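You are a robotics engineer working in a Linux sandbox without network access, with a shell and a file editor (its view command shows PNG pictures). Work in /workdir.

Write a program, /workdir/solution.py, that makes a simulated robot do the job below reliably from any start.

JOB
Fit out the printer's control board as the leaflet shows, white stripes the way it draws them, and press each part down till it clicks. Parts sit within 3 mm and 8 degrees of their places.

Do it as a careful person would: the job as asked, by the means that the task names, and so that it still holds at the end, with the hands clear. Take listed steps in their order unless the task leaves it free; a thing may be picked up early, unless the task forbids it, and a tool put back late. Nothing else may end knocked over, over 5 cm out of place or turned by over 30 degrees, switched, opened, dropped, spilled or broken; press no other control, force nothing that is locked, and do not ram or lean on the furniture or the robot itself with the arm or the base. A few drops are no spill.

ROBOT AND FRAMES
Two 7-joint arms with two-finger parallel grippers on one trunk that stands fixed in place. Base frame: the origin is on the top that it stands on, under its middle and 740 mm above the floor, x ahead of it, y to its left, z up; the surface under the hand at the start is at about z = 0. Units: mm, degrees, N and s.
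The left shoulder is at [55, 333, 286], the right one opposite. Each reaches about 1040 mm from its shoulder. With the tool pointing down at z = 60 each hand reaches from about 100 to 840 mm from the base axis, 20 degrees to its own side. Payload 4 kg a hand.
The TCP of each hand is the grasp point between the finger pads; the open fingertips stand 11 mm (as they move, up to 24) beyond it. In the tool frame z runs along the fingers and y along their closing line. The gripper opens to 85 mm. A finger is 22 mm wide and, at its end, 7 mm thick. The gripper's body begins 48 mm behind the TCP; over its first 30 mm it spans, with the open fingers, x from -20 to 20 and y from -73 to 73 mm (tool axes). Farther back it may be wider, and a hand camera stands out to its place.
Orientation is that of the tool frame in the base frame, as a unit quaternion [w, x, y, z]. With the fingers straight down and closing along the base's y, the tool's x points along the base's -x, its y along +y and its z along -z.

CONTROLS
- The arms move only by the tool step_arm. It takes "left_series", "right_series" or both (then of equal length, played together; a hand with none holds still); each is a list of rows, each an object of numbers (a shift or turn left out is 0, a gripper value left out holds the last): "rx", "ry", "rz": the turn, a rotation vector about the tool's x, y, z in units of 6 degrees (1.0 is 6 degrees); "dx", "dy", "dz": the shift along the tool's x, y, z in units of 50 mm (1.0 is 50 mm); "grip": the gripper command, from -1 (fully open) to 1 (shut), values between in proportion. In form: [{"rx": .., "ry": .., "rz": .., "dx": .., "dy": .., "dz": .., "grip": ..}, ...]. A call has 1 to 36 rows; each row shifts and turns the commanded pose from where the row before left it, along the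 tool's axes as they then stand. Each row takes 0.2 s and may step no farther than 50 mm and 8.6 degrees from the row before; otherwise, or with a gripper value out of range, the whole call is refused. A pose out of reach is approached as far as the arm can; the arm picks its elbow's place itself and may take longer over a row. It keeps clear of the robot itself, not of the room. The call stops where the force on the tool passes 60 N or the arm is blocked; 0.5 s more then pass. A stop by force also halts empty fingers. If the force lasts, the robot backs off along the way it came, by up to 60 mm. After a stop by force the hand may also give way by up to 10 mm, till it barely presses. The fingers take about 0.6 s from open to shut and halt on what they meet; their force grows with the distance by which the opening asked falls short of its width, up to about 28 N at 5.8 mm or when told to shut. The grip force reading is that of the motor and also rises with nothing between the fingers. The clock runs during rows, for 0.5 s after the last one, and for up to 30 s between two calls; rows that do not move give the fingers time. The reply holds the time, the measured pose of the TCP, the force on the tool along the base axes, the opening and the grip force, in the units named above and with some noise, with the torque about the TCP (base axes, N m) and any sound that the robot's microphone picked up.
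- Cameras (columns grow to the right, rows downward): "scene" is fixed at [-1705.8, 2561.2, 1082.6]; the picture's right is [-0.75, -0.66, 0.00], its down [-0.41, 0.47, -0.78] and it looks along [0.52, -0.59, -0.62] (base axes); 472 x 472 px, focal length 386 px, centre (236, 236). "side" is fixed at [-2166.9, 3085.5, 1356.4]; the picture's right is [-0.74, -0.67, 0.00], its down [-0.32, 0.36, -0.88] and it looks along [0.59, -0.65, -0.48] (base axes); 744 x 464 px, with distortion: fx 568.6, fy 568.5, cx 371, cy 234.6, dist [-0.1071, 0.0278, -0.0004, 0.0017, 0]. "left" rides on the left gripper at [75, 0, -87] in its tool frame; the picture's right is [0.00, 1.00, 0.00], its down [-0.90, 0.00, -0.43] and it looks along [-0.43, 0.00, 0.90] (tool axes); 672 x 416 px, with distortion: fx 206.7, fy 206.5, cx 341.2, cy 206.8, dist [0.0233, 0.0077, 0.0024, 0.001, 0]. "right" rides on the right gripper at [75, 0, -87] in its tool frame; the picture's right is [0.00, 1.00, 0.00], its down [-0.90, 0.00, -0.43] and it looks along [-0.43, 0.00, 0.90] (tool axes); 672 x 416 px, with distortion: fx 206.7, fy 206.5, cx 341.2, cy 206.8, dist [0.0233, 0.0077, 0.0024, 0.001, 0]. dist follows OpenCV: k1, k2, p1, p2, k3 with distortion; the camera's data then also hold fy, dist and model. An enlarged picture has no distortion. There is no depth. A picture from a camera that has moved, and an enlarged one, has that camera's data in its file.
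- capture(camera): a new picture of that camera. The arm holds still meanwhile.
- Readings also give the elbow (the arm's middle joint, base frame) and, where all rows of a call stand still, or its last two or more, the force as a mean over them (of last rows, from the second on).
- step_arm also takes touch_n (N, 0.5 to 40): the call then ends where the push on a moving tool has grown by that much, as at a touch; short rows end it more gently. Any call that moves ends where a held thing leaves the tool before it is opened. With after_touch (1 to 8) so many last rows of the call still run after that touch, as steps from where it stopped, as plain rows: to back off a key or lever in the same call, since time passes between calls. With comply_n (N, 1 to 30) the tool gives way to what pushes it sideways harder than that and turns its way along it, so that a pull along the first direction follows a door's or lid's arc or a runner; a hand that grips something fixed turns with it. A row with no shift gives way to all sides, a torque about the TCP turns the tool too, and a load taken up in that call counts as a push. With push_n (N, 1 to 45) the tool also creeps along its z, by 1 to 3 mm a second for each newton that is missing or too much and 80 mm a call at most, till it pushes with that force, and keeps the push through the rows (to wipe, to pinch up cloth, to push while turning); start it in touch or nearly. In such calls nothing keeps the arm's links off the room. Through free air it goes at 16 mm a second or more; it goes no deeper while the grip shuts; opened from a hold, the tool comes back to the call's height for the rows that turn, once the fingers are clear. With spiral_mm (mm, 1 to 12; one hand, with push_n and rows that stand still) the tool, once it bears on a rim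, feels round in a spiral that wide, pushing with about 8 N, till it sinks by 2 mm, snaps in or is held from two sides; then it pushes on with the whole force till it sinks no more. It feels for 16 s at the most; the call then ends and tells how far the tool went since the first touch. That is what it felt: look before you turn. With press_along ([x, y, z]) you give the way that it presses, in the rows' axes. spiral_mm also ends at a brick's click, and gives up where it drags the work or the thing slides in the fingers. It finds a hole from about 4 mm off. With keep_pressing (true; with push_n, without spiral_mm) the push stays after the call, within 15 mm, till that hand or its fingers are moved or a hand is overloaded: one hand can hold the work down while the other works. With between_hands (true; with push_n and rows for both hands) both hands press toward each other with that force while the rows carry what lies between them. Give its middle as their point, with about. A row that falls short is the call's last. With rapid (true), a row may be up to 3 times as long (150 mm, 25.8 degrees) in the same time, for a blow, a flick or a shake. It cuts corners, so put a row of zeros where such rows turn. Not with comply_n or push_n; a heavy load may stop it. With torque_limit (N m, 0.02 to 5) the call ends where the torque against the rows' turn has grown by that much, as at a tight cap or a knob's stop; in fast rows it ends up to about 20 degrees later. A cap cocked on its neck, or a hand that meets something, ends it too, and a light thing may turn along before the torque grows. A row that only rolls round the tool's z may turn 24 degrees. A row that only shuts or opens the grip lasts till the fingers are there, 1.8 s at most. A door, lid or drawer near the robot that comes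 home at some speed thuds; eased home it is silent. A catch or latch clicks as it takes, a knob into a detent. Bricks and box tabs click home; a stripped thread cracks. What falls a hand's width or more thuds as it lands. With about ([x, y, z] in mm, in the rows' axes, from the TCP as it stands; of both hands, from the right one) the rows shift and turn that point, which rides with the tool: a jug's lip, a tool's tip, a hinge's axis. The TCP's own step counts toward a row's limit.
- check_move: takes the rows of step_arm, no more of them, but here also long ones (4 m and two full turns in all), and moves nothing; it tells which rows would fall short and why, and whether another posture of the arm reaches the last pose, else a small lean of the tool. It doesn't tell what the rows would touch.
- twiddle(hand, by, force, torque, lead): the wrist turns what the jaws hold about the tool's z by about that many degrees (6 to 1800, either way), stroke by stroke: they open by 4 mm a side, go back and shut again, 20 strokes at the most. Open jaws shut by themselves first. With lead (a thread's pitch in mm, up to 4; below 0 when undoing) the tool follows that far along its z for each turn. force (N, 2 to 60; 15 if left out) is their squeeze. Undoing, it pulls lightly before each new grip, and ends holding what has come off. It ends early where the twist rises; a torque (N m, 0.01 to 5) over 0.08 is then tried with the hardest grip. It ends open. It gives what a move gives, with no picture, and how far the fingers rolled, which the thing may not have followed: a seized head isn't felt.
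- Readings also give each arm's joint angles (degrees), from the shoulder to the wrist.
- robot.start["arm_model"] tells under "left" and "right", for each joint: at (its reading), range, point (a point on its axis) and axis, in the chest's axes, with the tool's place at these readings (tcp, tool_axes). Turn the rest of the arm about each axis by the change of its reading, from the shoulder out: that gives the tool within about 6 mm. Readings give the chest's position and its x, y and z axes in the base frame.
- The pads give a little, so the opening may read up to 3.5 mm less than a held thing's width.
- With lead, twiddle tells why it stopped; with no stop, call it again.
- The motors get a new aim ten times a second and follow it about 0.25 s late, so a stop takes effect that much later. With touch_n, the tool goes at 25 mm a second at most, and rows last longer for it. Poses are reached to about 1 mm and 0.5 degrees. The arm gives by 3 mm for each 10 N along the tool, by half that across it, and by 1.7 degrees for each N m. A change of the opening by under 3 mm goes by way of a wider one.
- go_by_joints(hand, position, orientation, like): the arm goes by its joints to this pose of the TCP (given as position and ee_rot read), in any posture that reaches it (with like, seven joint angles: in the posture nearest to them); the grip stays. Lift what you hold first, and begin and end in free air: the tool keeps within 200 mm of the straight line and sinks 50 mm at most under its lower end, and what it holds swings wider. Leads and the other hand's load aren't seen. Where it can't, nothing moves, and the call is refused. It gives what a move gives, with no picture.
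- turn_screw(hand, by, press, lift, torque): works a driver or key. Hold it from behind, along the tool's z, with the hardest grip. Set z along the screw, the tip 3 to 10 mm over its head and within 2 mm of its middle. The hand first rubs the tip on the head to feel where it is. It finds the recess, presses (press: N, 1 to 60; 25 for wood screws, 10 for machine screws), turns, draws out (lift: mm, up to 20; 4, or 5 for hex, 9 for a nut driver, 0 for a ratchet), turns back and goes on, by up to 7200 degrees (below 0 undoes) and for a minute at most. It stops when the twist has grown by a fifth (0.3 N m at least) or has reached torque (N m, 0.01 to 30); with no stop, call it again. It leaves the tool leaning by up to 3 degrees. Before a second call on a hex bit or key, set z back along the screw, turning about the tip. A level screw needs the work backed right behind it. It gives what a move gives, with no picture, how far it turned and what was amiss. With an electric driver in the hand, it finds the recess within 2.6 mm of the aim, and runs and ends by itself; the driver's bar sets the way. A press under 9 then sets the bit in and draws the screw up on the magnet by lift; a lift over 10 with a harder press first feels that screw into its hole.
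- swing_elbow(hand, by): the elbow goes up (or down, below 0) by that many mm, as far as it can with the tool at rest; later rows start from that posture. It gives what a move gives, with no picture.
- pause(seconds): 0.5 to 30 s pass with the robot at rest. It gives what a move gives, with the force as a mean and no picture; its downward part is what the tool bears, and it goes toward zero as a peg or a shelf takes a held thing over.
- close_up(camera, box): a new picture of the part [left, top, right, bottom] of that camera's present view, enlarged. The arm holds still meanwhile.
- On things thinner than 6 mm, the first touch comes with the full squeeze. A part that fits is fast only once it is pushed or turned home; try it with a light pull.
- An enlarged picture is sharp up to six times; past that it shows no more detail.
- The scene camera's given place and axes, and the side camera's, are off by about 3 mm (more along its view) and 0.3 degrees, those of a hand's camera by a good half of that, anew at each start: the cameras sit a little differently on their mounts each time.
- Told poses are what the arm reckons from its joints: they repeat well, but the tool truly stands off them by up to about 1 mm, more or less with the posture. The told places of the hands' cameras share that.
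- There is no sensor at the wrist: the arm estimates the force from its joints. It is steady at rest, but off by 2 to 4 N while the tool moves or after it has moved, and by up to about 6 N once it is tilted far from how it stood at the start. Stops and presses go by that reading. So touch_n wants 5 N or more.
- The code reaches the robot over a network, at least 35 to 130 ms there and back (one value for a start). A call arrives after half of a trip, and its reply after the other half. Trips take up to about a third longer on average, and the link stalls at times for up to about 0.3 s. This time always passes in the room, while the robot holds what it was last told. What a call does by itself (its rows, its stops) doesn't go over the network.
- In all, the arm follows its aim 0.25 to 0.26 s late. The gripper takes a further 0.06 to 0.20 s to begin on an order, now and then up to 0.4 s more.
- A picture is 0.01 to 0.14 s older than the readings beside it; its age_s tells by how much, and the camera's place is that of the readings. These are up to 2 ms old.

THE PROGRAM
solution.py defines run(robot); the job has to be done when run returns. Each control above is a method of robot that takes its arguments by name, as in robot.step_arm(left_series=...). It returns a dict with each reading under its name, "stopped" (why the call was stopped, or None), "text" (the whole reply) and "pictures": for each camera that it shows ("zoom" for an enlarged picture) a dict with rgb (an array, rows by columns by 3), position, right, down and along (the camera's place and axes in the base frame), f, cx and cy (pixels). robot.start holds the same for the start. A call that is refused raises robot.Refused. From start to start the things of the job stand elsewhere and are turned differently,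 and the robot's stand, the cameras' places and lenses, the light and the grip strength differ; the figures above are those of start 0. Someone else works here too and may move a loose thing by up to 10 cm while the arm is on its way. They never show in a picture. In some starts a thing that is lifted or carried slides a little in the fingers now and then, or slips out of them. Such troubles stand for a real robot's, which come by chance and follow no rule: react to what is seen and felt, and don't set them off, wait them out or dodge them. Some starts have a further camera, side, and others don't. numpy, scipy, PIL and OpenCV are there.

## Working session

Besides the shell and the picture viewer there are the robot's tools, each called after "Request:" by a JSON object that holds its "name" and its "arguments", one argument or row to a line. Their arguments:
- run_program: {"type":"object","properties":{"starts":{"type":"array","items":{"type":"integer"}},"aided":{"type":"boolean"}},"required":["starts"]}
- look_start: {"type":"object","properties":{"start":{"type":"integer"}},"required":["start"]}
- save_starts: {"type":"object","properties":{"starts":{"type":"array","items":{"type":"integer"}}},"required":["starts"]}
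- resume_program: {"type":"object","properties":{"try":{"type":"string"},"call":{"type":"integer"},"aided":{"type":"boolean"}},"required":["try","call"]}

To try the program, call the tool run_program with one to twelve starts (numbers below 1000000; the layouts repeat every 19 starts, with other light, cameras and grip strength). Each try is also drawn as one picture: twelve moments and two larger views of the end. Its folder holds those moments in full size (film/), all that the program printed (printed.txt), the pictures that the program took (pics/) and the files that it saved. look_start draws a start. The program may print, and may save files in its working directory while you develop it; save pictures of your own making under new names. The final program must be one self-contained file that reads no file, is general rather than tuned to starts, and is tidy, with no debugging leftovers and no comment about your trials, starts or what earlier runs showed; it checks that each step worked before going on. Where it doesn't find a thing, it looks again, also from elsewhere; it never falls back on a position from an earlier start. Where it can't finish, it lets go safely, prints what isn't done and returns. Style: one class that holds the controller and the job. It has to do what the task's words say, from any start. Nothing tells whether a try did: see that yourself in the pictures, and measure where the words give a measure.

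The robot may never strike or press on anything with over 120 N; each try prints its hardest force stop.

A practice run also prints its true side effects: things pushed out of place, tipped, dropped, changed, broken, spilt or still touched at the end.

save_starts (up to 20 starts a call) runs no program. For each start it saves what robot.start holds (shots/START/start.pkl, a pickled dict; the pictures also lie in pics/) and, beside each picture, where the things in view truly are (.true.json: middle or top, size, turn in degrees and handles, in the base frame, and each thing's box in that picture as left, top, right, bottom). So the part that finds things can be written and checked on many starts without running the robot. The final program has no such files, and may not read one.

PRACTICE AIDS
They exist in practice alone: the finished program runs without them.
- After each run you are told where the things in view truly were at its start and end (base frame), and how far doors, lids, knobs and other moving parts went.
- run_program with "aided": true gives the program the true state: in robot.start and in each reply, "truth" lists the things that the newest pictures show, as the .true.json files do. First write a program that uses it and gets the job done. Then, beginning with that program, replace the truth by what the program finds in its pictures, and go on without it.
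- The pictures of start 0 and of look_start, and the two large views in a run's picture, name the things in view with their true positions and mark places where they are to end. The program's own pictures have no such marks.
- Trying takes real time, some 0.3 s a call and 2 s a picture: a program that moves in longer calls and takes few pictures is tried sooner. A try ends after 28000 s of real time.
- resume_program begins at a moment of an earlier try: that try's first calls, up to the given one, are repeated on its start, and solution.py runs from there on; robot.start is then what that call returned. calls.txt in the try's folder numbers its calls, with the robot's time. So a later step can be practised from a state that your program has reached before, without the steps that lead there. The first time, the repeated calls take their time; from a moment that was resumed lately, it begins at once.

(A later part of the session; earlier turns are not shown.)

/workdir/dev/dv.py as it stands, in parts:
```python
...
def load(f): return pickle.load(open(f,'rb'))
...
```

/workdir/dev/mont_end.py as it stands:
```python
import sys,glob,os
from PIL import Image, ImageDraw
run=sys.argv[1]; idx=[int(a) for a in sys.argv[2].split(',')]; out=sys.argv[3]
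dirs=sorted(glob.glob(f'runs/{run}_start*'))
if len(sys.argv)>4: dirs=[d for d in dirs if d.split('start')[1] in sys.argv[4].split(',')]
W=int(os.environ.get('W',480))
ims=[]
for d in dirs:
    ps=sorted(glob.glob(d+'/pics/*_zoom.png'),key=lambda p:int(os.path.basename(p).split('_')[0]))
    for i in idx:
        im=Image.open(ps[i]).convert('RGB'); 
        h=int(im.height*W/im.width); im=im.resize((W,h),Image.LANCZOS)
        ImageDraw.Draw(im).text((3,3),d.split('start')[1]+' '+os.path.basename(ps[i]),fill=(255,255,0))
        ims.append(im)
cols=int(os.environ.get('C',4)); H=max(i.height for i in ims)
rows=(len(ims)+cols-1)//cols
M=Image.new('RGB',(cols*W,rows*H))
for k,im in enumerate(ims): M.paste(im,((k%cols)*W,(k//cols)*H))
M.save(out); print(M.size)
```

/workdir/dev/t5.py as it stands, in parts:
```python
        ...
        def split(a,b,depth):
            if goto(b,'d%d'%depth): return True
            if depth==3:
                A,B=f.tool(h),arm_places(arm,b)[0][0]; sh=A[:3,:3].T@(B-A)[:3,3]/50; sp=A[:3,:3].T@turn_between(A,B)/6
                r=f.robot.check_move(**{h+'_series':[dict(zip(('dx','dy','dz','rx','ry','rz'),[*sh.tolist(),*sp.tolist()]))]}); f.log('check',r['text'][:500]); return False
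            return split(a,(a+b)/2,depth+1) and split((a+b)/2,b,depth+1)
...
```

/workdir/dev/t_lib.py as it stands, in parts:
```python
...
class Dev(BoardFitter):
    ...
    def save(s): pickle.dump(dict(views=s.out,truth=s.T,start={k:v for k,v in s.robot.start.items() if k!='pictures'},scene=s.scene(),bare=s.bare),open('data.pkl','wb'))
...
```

View /tmp/m1.png

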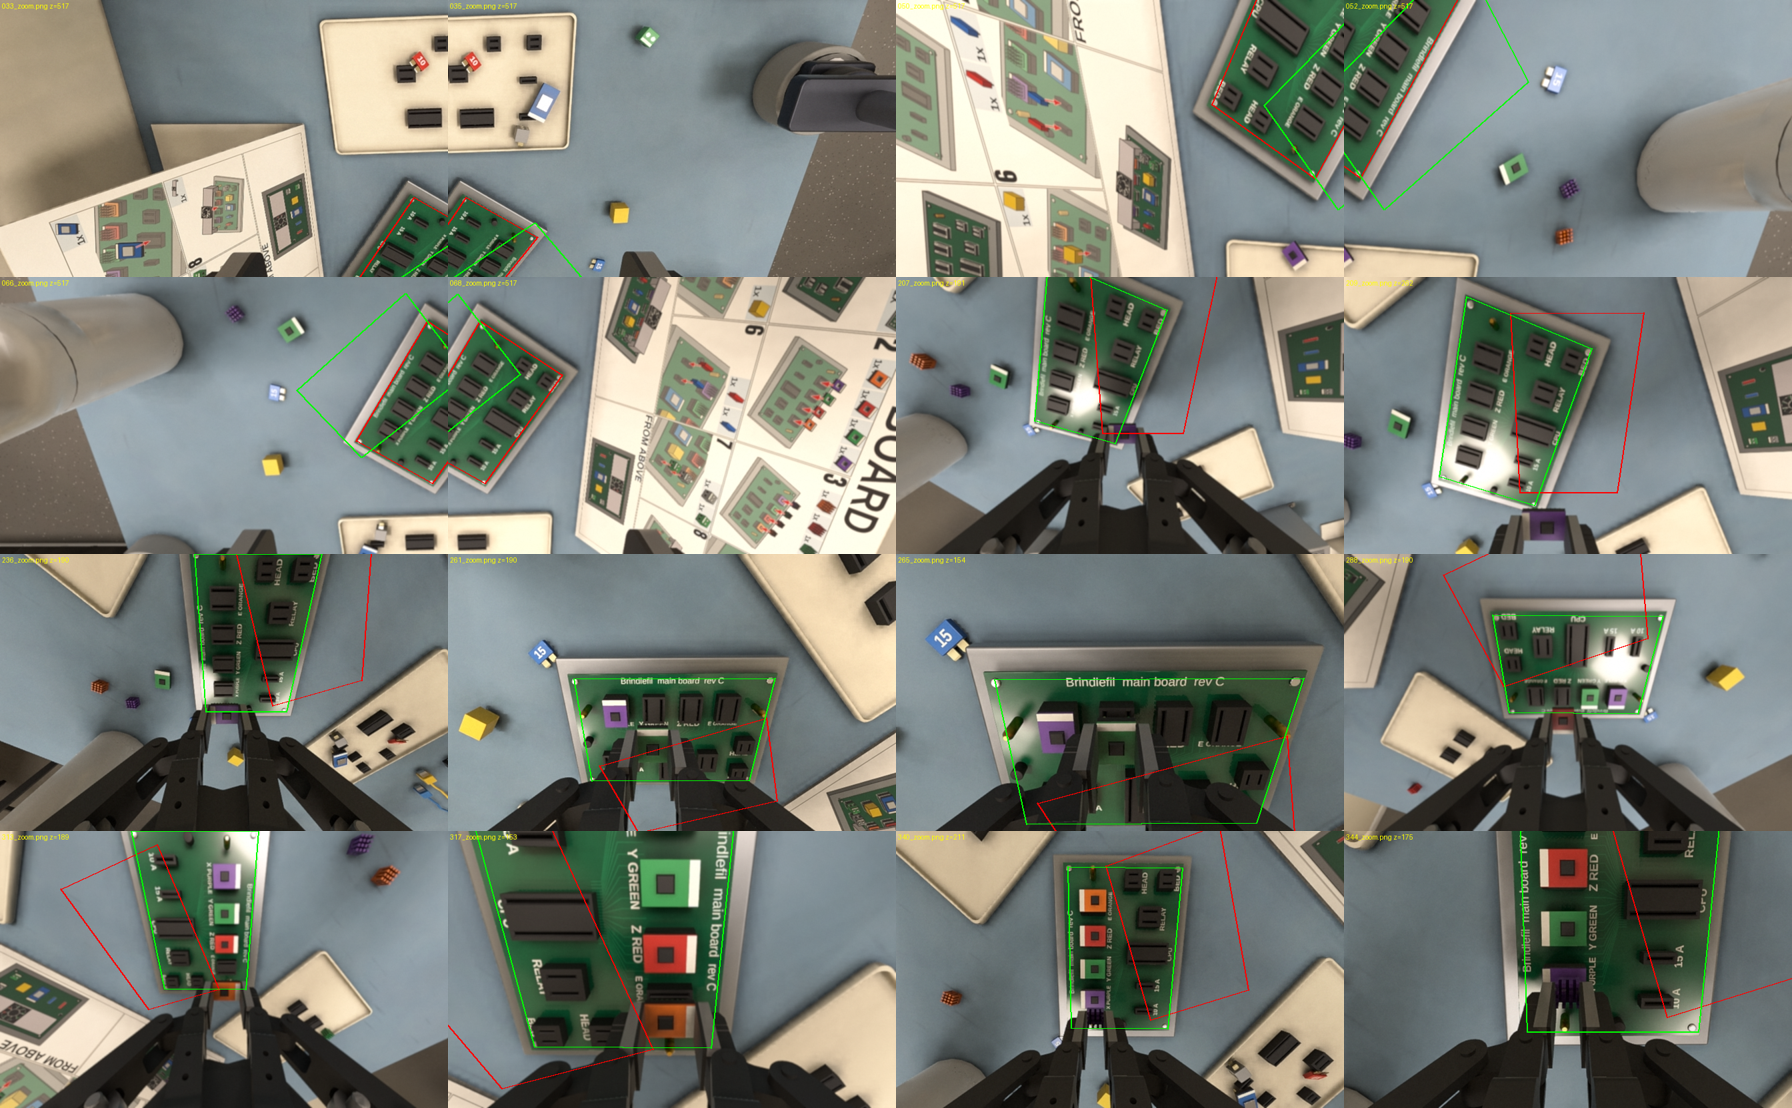

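```bash
cd /workdir && python - <<'EOF'
import glob,os,json,numpy as np
from PIL import Image, ImageDraw
d='runs/033_start186'
poses=[((400,244),58,(255,0,0)),((342,277),39,(0,255,0))]
ps=sorted(glob.glob(d+'/pics/*_zoom.png'),key=lambda p:int(os.path.basename(p).split('_')[0]))
ims=[]
for p in ps:
    n=int(os.path.basename(p).split('_')[0])
    if not 68<n<=207: continue
    j=json.load(open(p[:-4]+'.json'))
    pos=np.array(j['position']);R=np.array([j['right'],j['down'],j['along']])
    def pr(P):
        q=R@(np.array(P)-pos); return (j['cx']+j['f']*q[0]/q[2], j['cy']+j['f']*q[1]/q[2],q[2])
    im=Image.open(p).convert('RGB'); D=ImageDraw.Draw(im); seen=0
    for (c,a,col) in poses:
        a=np.radians(a); ex=np.array([np.cos(a),np.sin(a)]); ey=np.array([-ex[1],ex[0]])
        for sx in np.linspace(-1,1,7):
            for sy in np.linspace(-1,1,5):
                u,v,z=pr((*(np.array(c)+sx*95*ex+sy*67*ey),15)); seen+= z>0 and 0<u<672 and 0<v<416
        pts=[pr((*(np.array(c)+sx*85*ex+sy*57*ey),21))[:2] for sx,sy in((1,1),(1,-1),(-1,-1),(-1,1),(1,1))]
        D.line(pts,fill=col,width=2)
    print(n,pos.round(),int(seen),end=' | ')
    if seen:
        D.text((3,3),os.path.basename(p)+' z=%d'%pos[2],fill=(255,255,0)); ims.append(im.resize((448,277)))
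M=Image.new('RGB',(448*4,277*((len(ims)+3)//4)))
for k,im in enumerate(ims): M.paste(im,((k%4)*448,(k//4)*277))
M.save('/tmp/m1.png')
EOF
```

```text
71 [333. 780. 166.] 0 | 73 [378. 738. 167.] 0 | 76 [323. 697. 167.] 0 | 78 [303. 648. 173.] 0 | 81 [371. 504. 172.] 5 | 86 [331. 335. 170.] 2 | 88 [269. 354. 170.] 0 | 91 [267. 400. 170.] 0 | 93 [303. 261. 170.] 2 | 96 [275. 120. 171.] 0 | 98 [331. 160. 173.] 0 | 101 [316. 136. 172.] 0 | 103 [392.  74. 172.] 0 | 106 [243.  35. 166.] 0 | 108 [ 366. -108.  166.] 0 | 110 [ 364. -131.  166.] 0 | 113 [ 410. -194.  192.] 0 | 115 [ 445. -226.  236.] 0 | 119 [ 457. -115.  203.] 0 | 124 [ 533. -151.  236.] 0 | 126 [ 533. -146.  192.] 0 | 131 [ 369. -367.  202.] 0 | 139 [ 273. -628.  166.] 0 | 141 [ 311. -613.  166.] 0 | 144 [ 308. -626.  215.] 0 | 149 [ 346. -716.  192.] 0 | 153 [ 273. -676.  166.] 0 | 155 [ 271. -654.  166.] 0 | 157 [ 260. -654.  166.] 0 | 159 [ 293. -538.  166.] 0 | 161 [ 293. -505.  165.] 0 | 165 [ 364. -370.  166.] 0 | 172 [ 448. -231.  192.] 0 | 175 [ 365. -208.  166.] 0 | 178 [ 369. -272.  166.] 0 | 185 [ 324. -480.  166.] 0 | 189 [ 306. -660.  166.] 0 | 192 [ 312. -597.  165.] 0 | 196 [520. 493. 123.] 1 | 199 [506. 484. 110.] 0 | 204 [518. 490. 126.] 13 | 207 [388. 280. 192.] 62 | 
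```

View /tmp/m1.png

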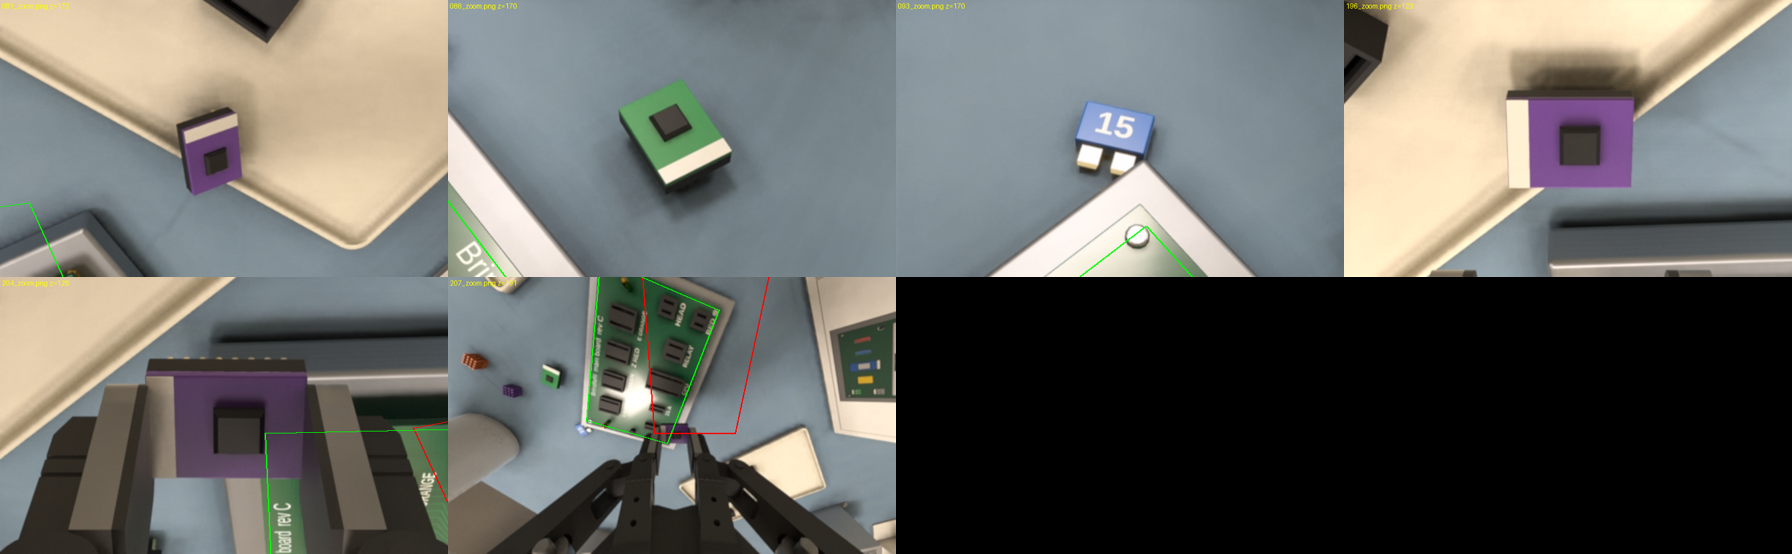

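```bash
cd /workdir && python - <<'EOF'
import glob
for d in sorted(glob.glob('runs/03[23]_start*')):
    rows=[l.split() for l in open(d+'/calls.txt')]
    t=[];run=0
    for r in rows:
        if r[3]=='close_up': run+=1
        else:
            if run>=5: t.append(int(float(prev[1])))
            run=0
        prev=r
    print(d[-3:],rows[-1][1],t)
EOF
python dev/mont_end.py 033 $(seq -s, -40 -9) /tmp/m1.png 185; W=320 C=6 python dev/mont_end.py 033 $(seq -s, -44 -9) /tmp/m1.png 185
```

```text
173 1389.5 [19, 23, 32, 36, 58, 62, 71, 75]
174 1360.4 [21, 25, 34, 39, 51, 55, 65, 68]
175 883.6 [17, 21, 30, 34, 57, 60, 70, 73]
176 869.1 [18, 21, 30, 34, 46, 49, 58, 62]
178 1272.9 [18, 22, 30, 34, 46, 49, 59, 62]
179 1194.6 [24, 29, 37, 41, 54, 57, 67, 70]
180 910.6 [23, 27, 36, 39, 51, 54, 63, 67]
181 977.5 [18, 21, 30, 33, 55, 58, 67, 71]
172 1003.7 [18, 21, 30, 34, 46, 49, 58, 62]
182 987.6 [19, 23, 32, 36, 58, 62, 71, 75]
183 989.8 [18, 22, 30, 34, 57, 60, 69, 73]
184 938.1 [20, 24, 33, 36, 48, 51, 60, 64]
185 1264.5 [17, 21, 30, 33, 45, 48, 57, 61]
186 1231.5 [20, 23, 32, 35, 57, 60, 69, 73]
187 1194.6 [21, 25, 34, 38, 63, 67, 77, 81]
188 1156.5 [19, 23, 31, 35, 47, 50, 59, 62]
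(1920, 2376)
(1920, 1188)
```

View /tmp/m1.png

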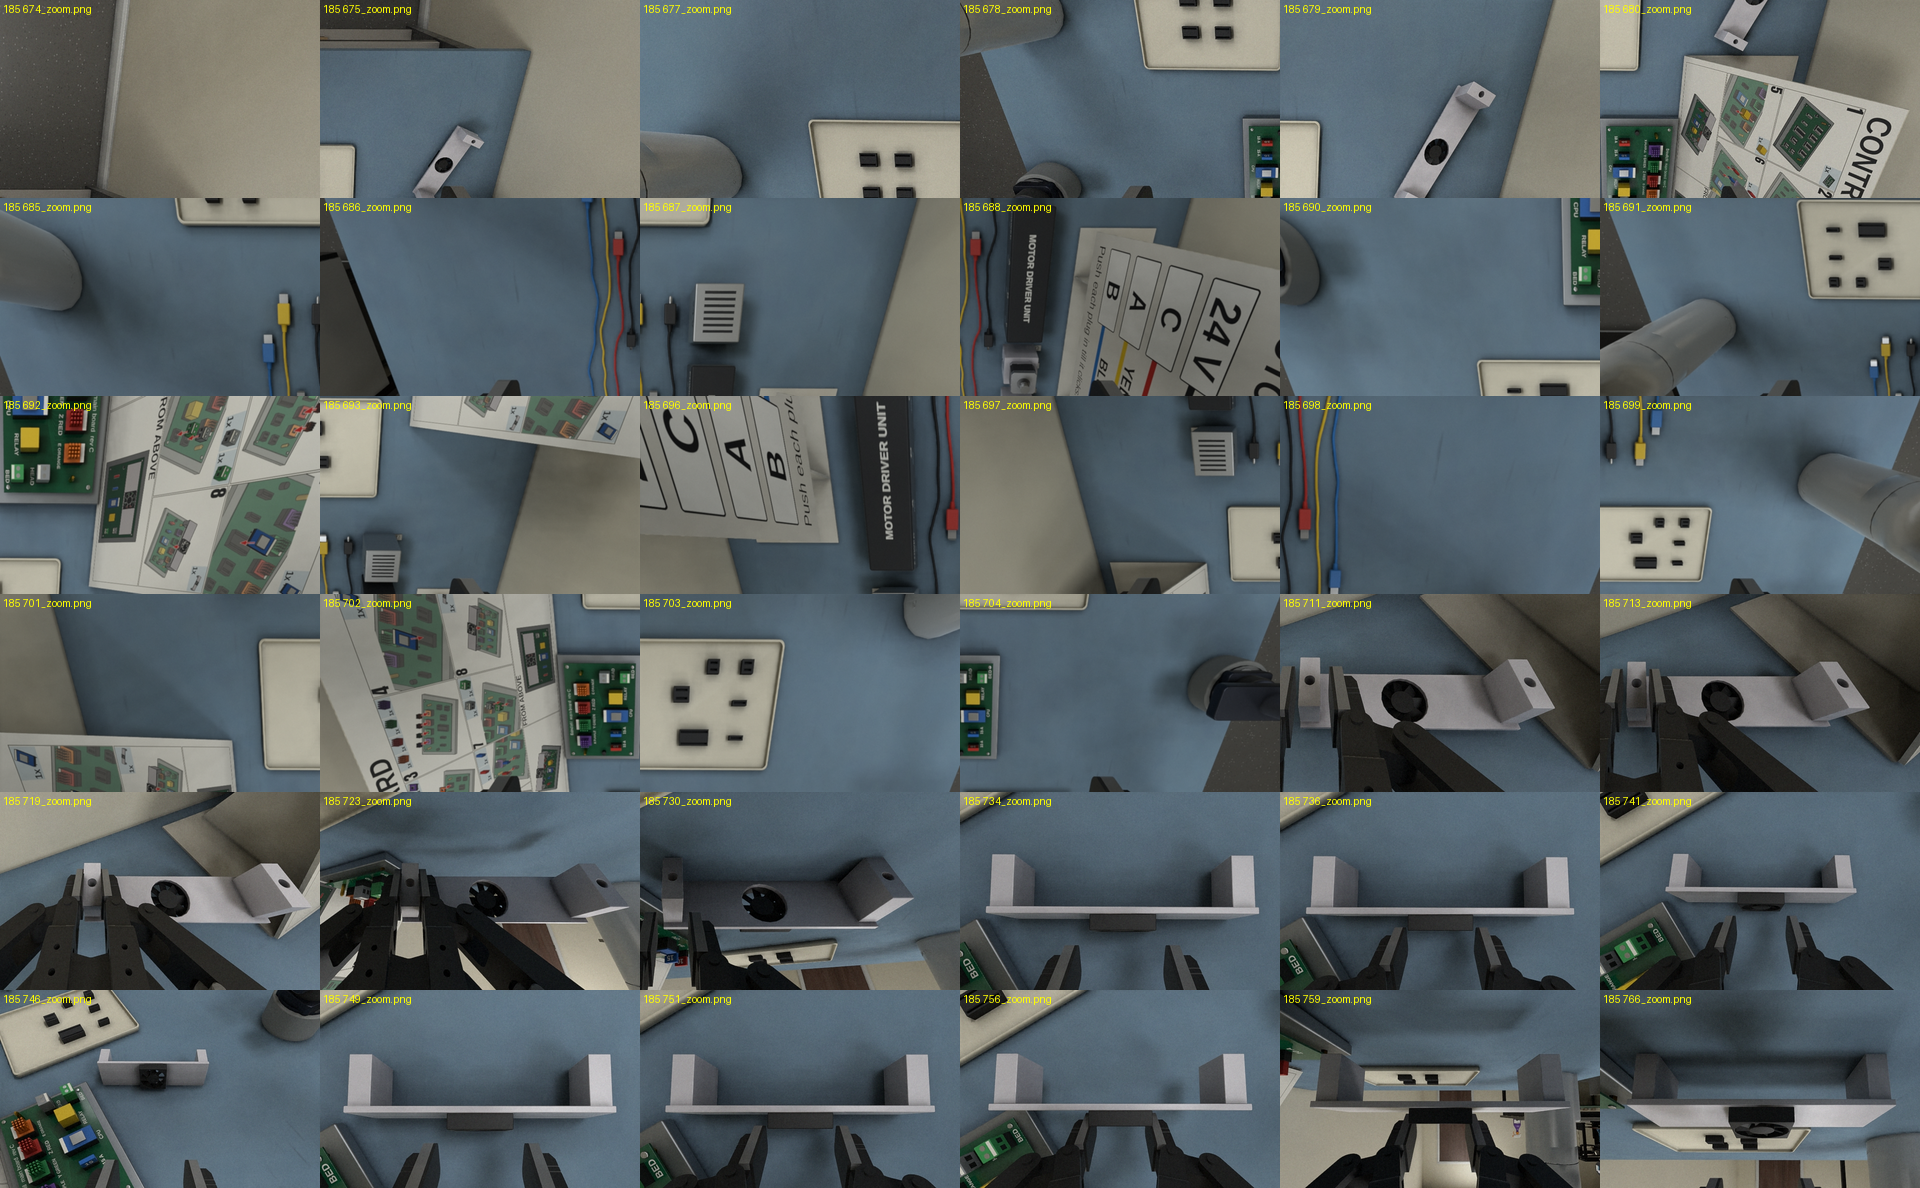

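```bash
cd /workdir && python - <<'EOF'
import glob
for d in sorted(glob.glob('runs/03[23]_start*')):
    rows=[l.split() for l in open(d+'/calls.txt')]
    t=[];run=0
    for r in rows:
        if r[3]=='close_up': run+=1
        else:
            if run>=3 and float(prev[1])>85: t.append((int(prev[0]),int(float(prev[1])),run))
            run=0
        prev=r
    print(d[-3:],rows[-1][1],t)
EOF
head -20 dev/rep.py; cat dev/drops.sh; grep -n "    def " solution.py | awk '{print $1,$3}' | cut -d'(' -f1 | tr '\n' ' '
W=320 C=6 python dev/mont_end.py 033 $(seq -s, 0 47) /tmp/m1.png 185
```

```text
173 1389.5 [(568, 1073, 4), (573, 1077, 4), (578, 1087, 4), (583, 1090, 4), (590, 1105, 4), (595, 1109, 4), (600, 1117, 4), (605, 1121, 4)]
174 1360.4 [(628, 1144, 4), (633, 1149, 4), (638, 1157, 4), (643, 1161, 4), (651, 1187, 4), (656, 1191, 4), (661, 1201, 4), (666, 1204, 4)]
175 883.6 []
176 869.1 []
178 1272.9 [(179, 342, 4), (184, 346, 4), (189, 354, 4), (194, 357, 4), (201, 380, 4), (206, 383, 4), (211, 393, 4), (216, 396, 4)]
179 1194.6 [(136, 261, 4), (141, 264, 4), (146, 274, 4), (151, 277, 4), (158, 289, 4), (163, 293, 4), (168, 302, 4), (173, 305, 4)]
180 910.6 []
181 977.5 []
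172 1003.7 []
182 987.6 []
183 989.8 []
184 938.1 []
185 1264.5 [(234, 399, 4), (239, 403, 4), (244, 411, 4), (249, 414, 4), (257, 428, 4), (262, 431, 4), (267, 440, 4), (272, 443, 4), (617, 1021, 4), (622, 1024, 4), (627, 1033, 4), (632, 1036, 4), (640, 1052, 4), (645, 1056, 4), (650, 1064, 4), (655, 1067, 4)]
186 1231.5 [(495, 848, 4), (500, 851, 4), (505, 860, 4), (510, 863, 4), (517, 881, 4), (522, 885, 4), (527, 893, 4), (532, 896, 4)]
187 1194.6 [(164, 327, 4), (169, 331, 4), (174, 340, 4), (179, 344, 4), (186, 354, 4), (191, 358, 4), (196, 367, 4), (201, 371, 4)]
188 1156.5 []
def rep(p,*pairs):
    s=open(p).read()
    for a,b in pairs:
        assert s.count(a)==1,(p,a,s.count(a))
        s=s.replace(a,b)
    open(p,'w').write(s)
#!/bin/bash
# drops.sh RUN : per part, drops / surveys / nudges / look_agains / calls
for d in /workdir/runs/$1*; do awk -v d=$(basename $d | cut -d_ -f2) -F'|' '
/=====/{split($3,a," "); name=a[3]" "a[4]; c0=$1; td=rd=sv=nu=la=mi=rf=0}
/TESTDROP/{td++} /left the tool/&&/!/{rd++} / survey missing/{sv++} / nudge /{nu++} / look_again /{la++} /press_in False/{mi++} /travel FAILED/{rf++}
/FITTED/{ if(td||rd||sv||nu||la>1||mi||rf>1||$0~/NOT/) printf "%s %s %d-%d%s%s%s%s%s%s%s%s\n",d,name,c0,$1,td?" TEST":"",rd?" slip"rd:"",sv?" survey"sv:"",nu?" nudge"nu:"",la?" look"la:"",mi?" miss"mi:"",rf?" notravel"rf:"",($0~/NOT/)?" FAIL":""}' $d/log.txt; done
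376: moved 387: errors 587: gaps_along 1039: fitted 1080: __init__ 1110: heed 1117: tool 1121: joints 1124: gap 1127: force 1131: view_from 1137: camera 1141: zoom 1150: look_at 1161: links 1165: arm_bodies 1169: hand_bodies 1173: scenery 1177: obstacles 1186: idle_arm 1190: parked_arm 1194: room 1201: passable 1207: waypoints 1221: find_route 1250: hops 1260: travel 1278: go 1284: go_warily 1296: go_in_pieces 1307: arrived 1314: slide 1331: set_gap 1335: parking_place 1338: park 1351: use 1359: calibrate 1372: explain 1395: tall_things 1398: views_of 1403: board_model 1409: place_board 1415: flat_finds 1427: find_flat 1431: overviews 1454: read_bench 1476: strange_at 1500: mark_clutter 1510: suspects 1526: survey 1550: go_and_see 1576: settle 1589: identify 1617: looks_right 1621: answer 1659: examine 1681: accept 1696: way_out 1701: backed_off 1706: finger_costs 1716: arm_costs 1727: brushing 1737: reach_costs 1747: free_spots 1761: stages 1786: plan 1814: shun 1821: view_of 1826: sight 1831: answer 1853: read_stripe 1860: look_again 1866: still_held 1874: check_hold 1897: check_board 1912: find_board 1926: in_the_way 1938: pick 1980: take 1995: let_go 2005: set_down 2025: put_aside 2035: deliver 2050: insert 2055: over_seat 2087: press_in 2102: bring_tips 2116: tips_away 2120: pushers 2144: nudge 2169: press_home 2187: check_seat 2206: fit 2221: find 2232: review 2243: work 2256: clear_up (1920, 1584)
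```

View /tmp/m1.png

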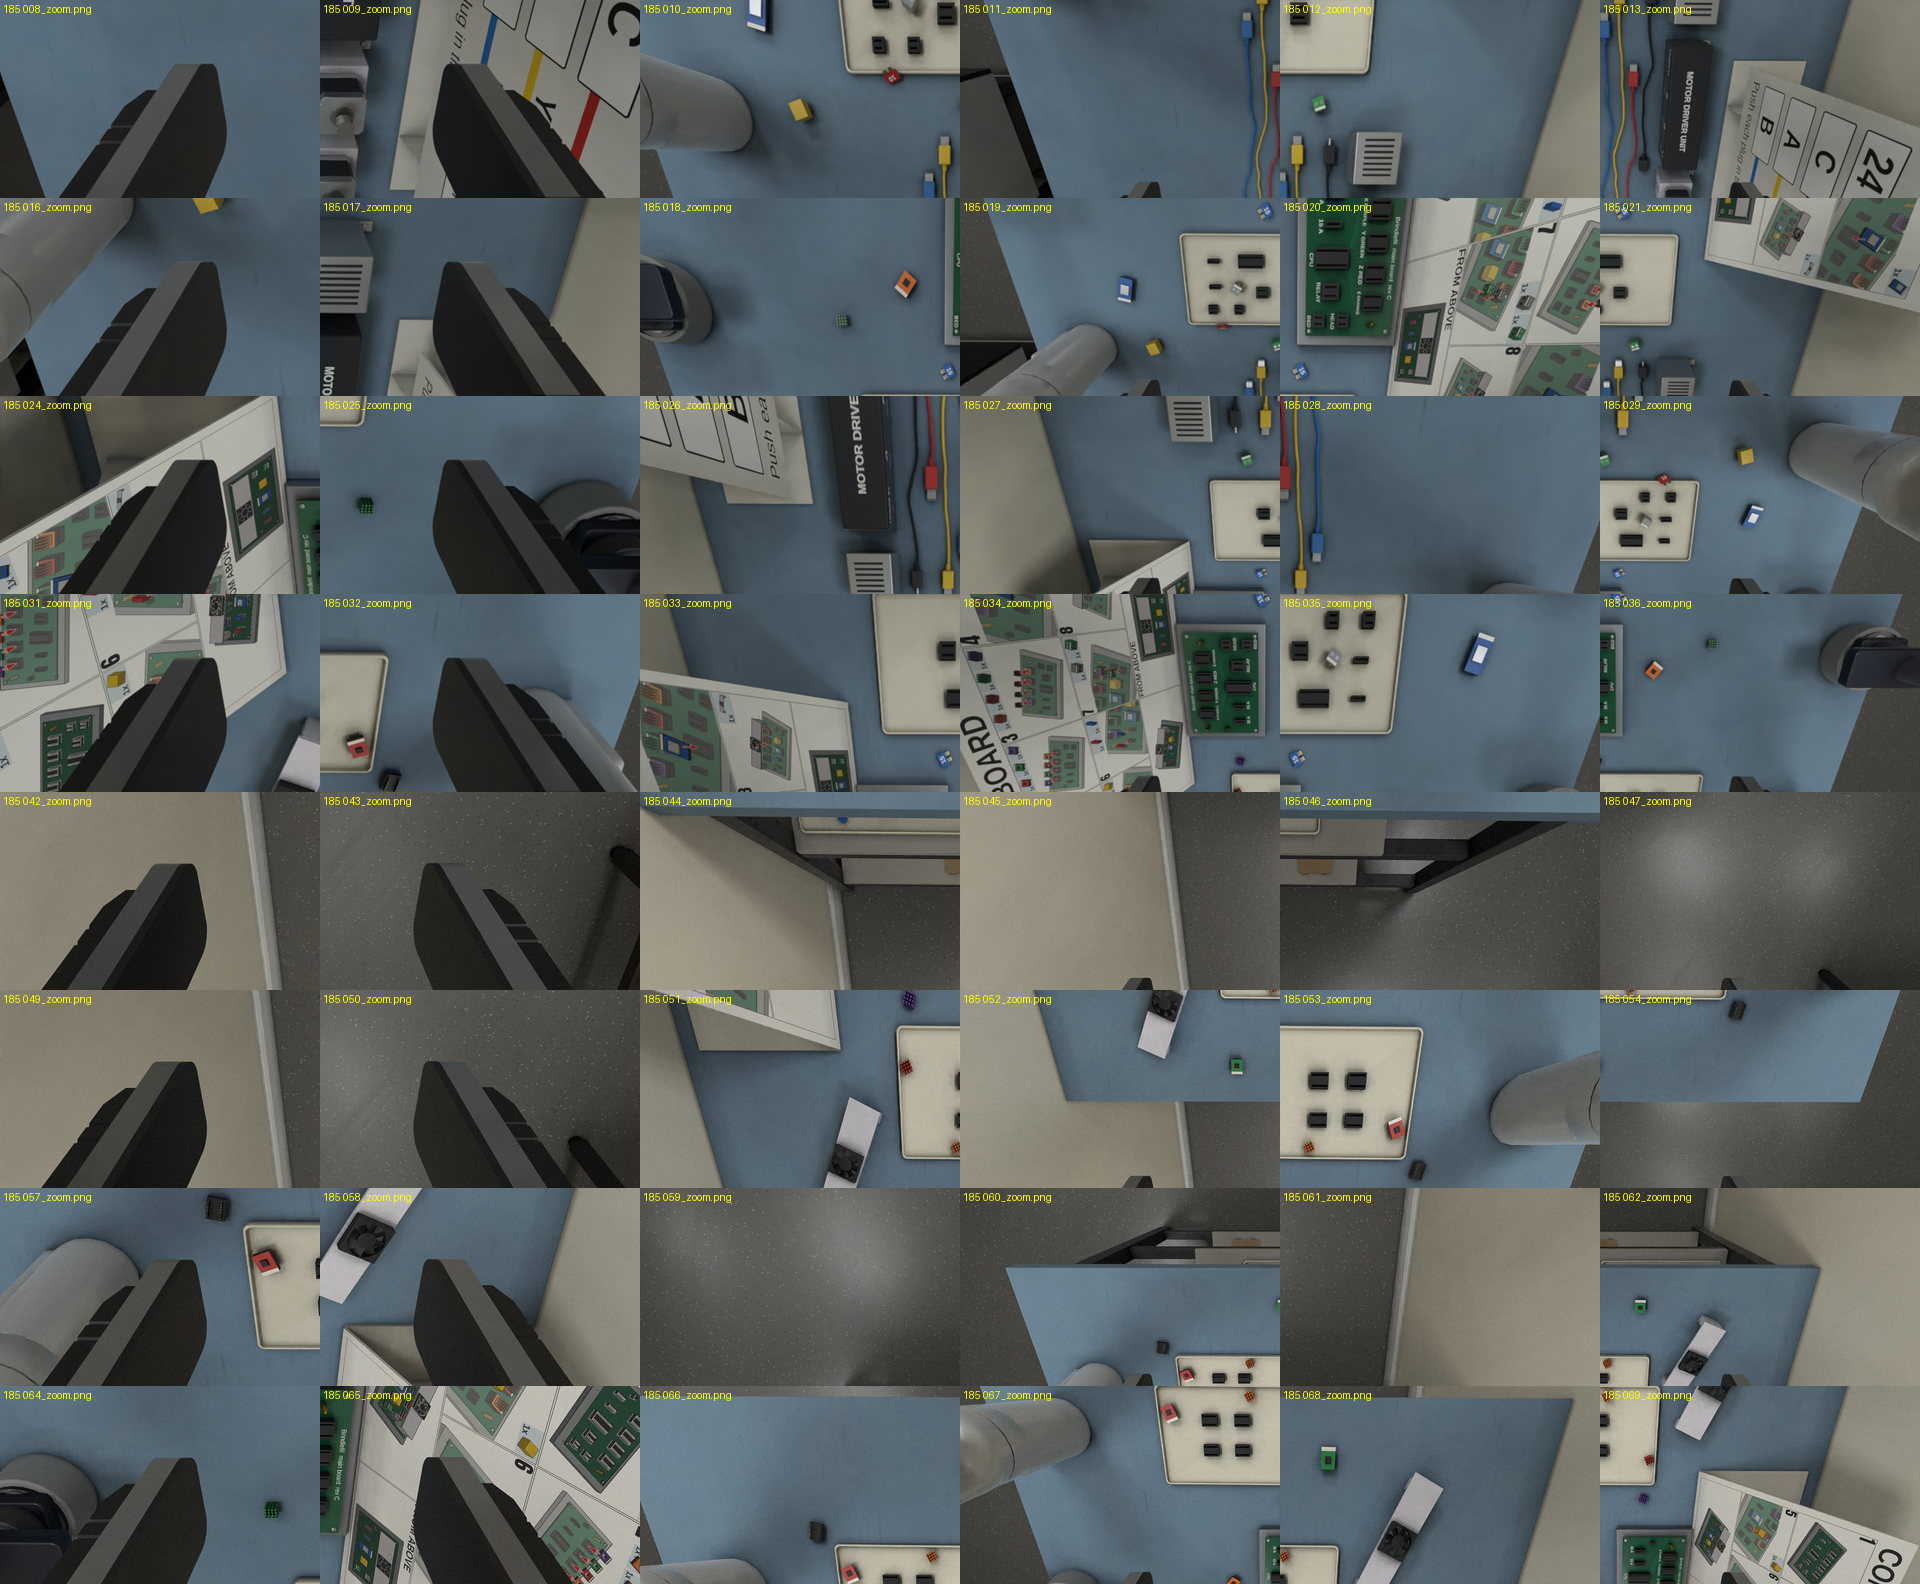

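```bash
cd /workdir && cat > dev/before_survey.py <<'EOF'
import glob,os,sys
from PIL import Image, ImageDraw
ims=[];N=7
for d in sorted(glob.glob(f'runs/{sys.argv[1]}_start*')):
    rows=[l.split() for l in open(d+'/calls.txt')]
    ps=sorted(glob.glob(d+'/pics/*_zoom.png'),key=lambda p:int(os.path.basename(p).split('_')[0]))
    cu=[r for r in rows if r[3]=='close_up']
    assert len(cu)==len(ps),(d,len(cu),len(ps))
    starts=[];last=-99
    for i in range(len(cu)-3):
        if int(cu[i+3][0])-int(cu[i][0])==3 and float(cu[i][1])>90:
            if i-last>12: starts.append(i)
            last=i
    for i in starts:
        print(d[-3:],' '.join(f"{r[0]}:{r[1]}:{r[3][:4]}" for r in rows[int(cu[i-3][0])-1:int(cu[i][0])]))
        for k in range(i-N,i):
            im=Image.open(ps[k]).convert('RGB').resize((280,173))
            ImageDraw.Draw(im).text((3,3),f"{d[-3:]} call {cu[k][0]} {cu[k][1]}s",fill=(255,255,0)); ims.append(im)
M=Image.new('RGB',(280*N,173*(len(ims)//N)))
for k,im in enumerate(ims): M.paste(im,((k%N)*280,(k//N)*173))
M.save('/tmp/m1.png')
EOF
python dev/before_survey.py '03[23]'
```

```text
173 549:1030.9:clos 550:1035.5:go_b 551:1039.3:go_b 552:1043.2:go_b 553:1044.5:step 554:1048.7:go_b 555:1051.5:go_b 556:1054.0:go_b 557:1054.2:clos 558:1055.3:step 559:1058.0:go_b 560:1058.0:clos 561:1065.1:go_b 562:1068.5:go_b 563:1072.0:go_b 564:1073.4:step 565:1073.5:clos
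174 612:1124.6:clos 613:1126.8:step 614:1127.9:step 615:1129.0:step 616:1130.4:step 617:1130.5:clos 618:1133.6:go_b 619:1134.9:step 620:1137.2:go_b 621:1137.4:clos 622:1140.1:go_b 623:1142.7:go_b 624:1144.2:step 625:1144.3:clos
178 169:326.9:clos 170:328.1:go_b 171:328.1:clos 172:329.6:go_b 173:329.6:clos 174:333.4:go_b 175:341.6:go_b 176:341.7:clos
179 122:231.8:clos 123:237.3:go_b 124:241.3:go_b 125:242.7:step 126:247.5:go_b 127:247.6:clos 128:248.8:step 129:250.7:go_b 130:250.8:clos 131:259.4:go_b 132:260.6:step 133:260.7:clos
185 223:382.3:clos 224:384.1:step 225:384.1:clos 226:385.5:step 227:387.2:go_b 228:387.3:clos 229:397.7:go_b 230:398.9:step 231:398.9:clos
185 602:1003.8:clos 603:1005.7:step 604:1007.2:step 605:1008.1:step 606:1009.5:step 607:1009.5:clos 608:1014.2:go_b 609:1015.3:step 610:1017.0:go_b 611:1017.0:clos 612:1020.2:go_b 613:1021.6:step 614:1021.6:clos
186 480:827.0:clos 481:827.2:clos 482:829.9:step 483:831.4:step 484:832.2:step 485:833.3:step 486:834.5:step 487:835.7:step 488:835.7:clos 489:842.7:go_b 490:846.4:go_b 491:847.8:step 492:847.8:clos
187 152:308.4:clos 153:310.3:step 154:310.4:clos 155:311.9:step 156:319.0:go_b 157:319.2:clos 158:322.2:go_b 159:325.0:go_b 160:326.4:step 161:326.6:clos
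```

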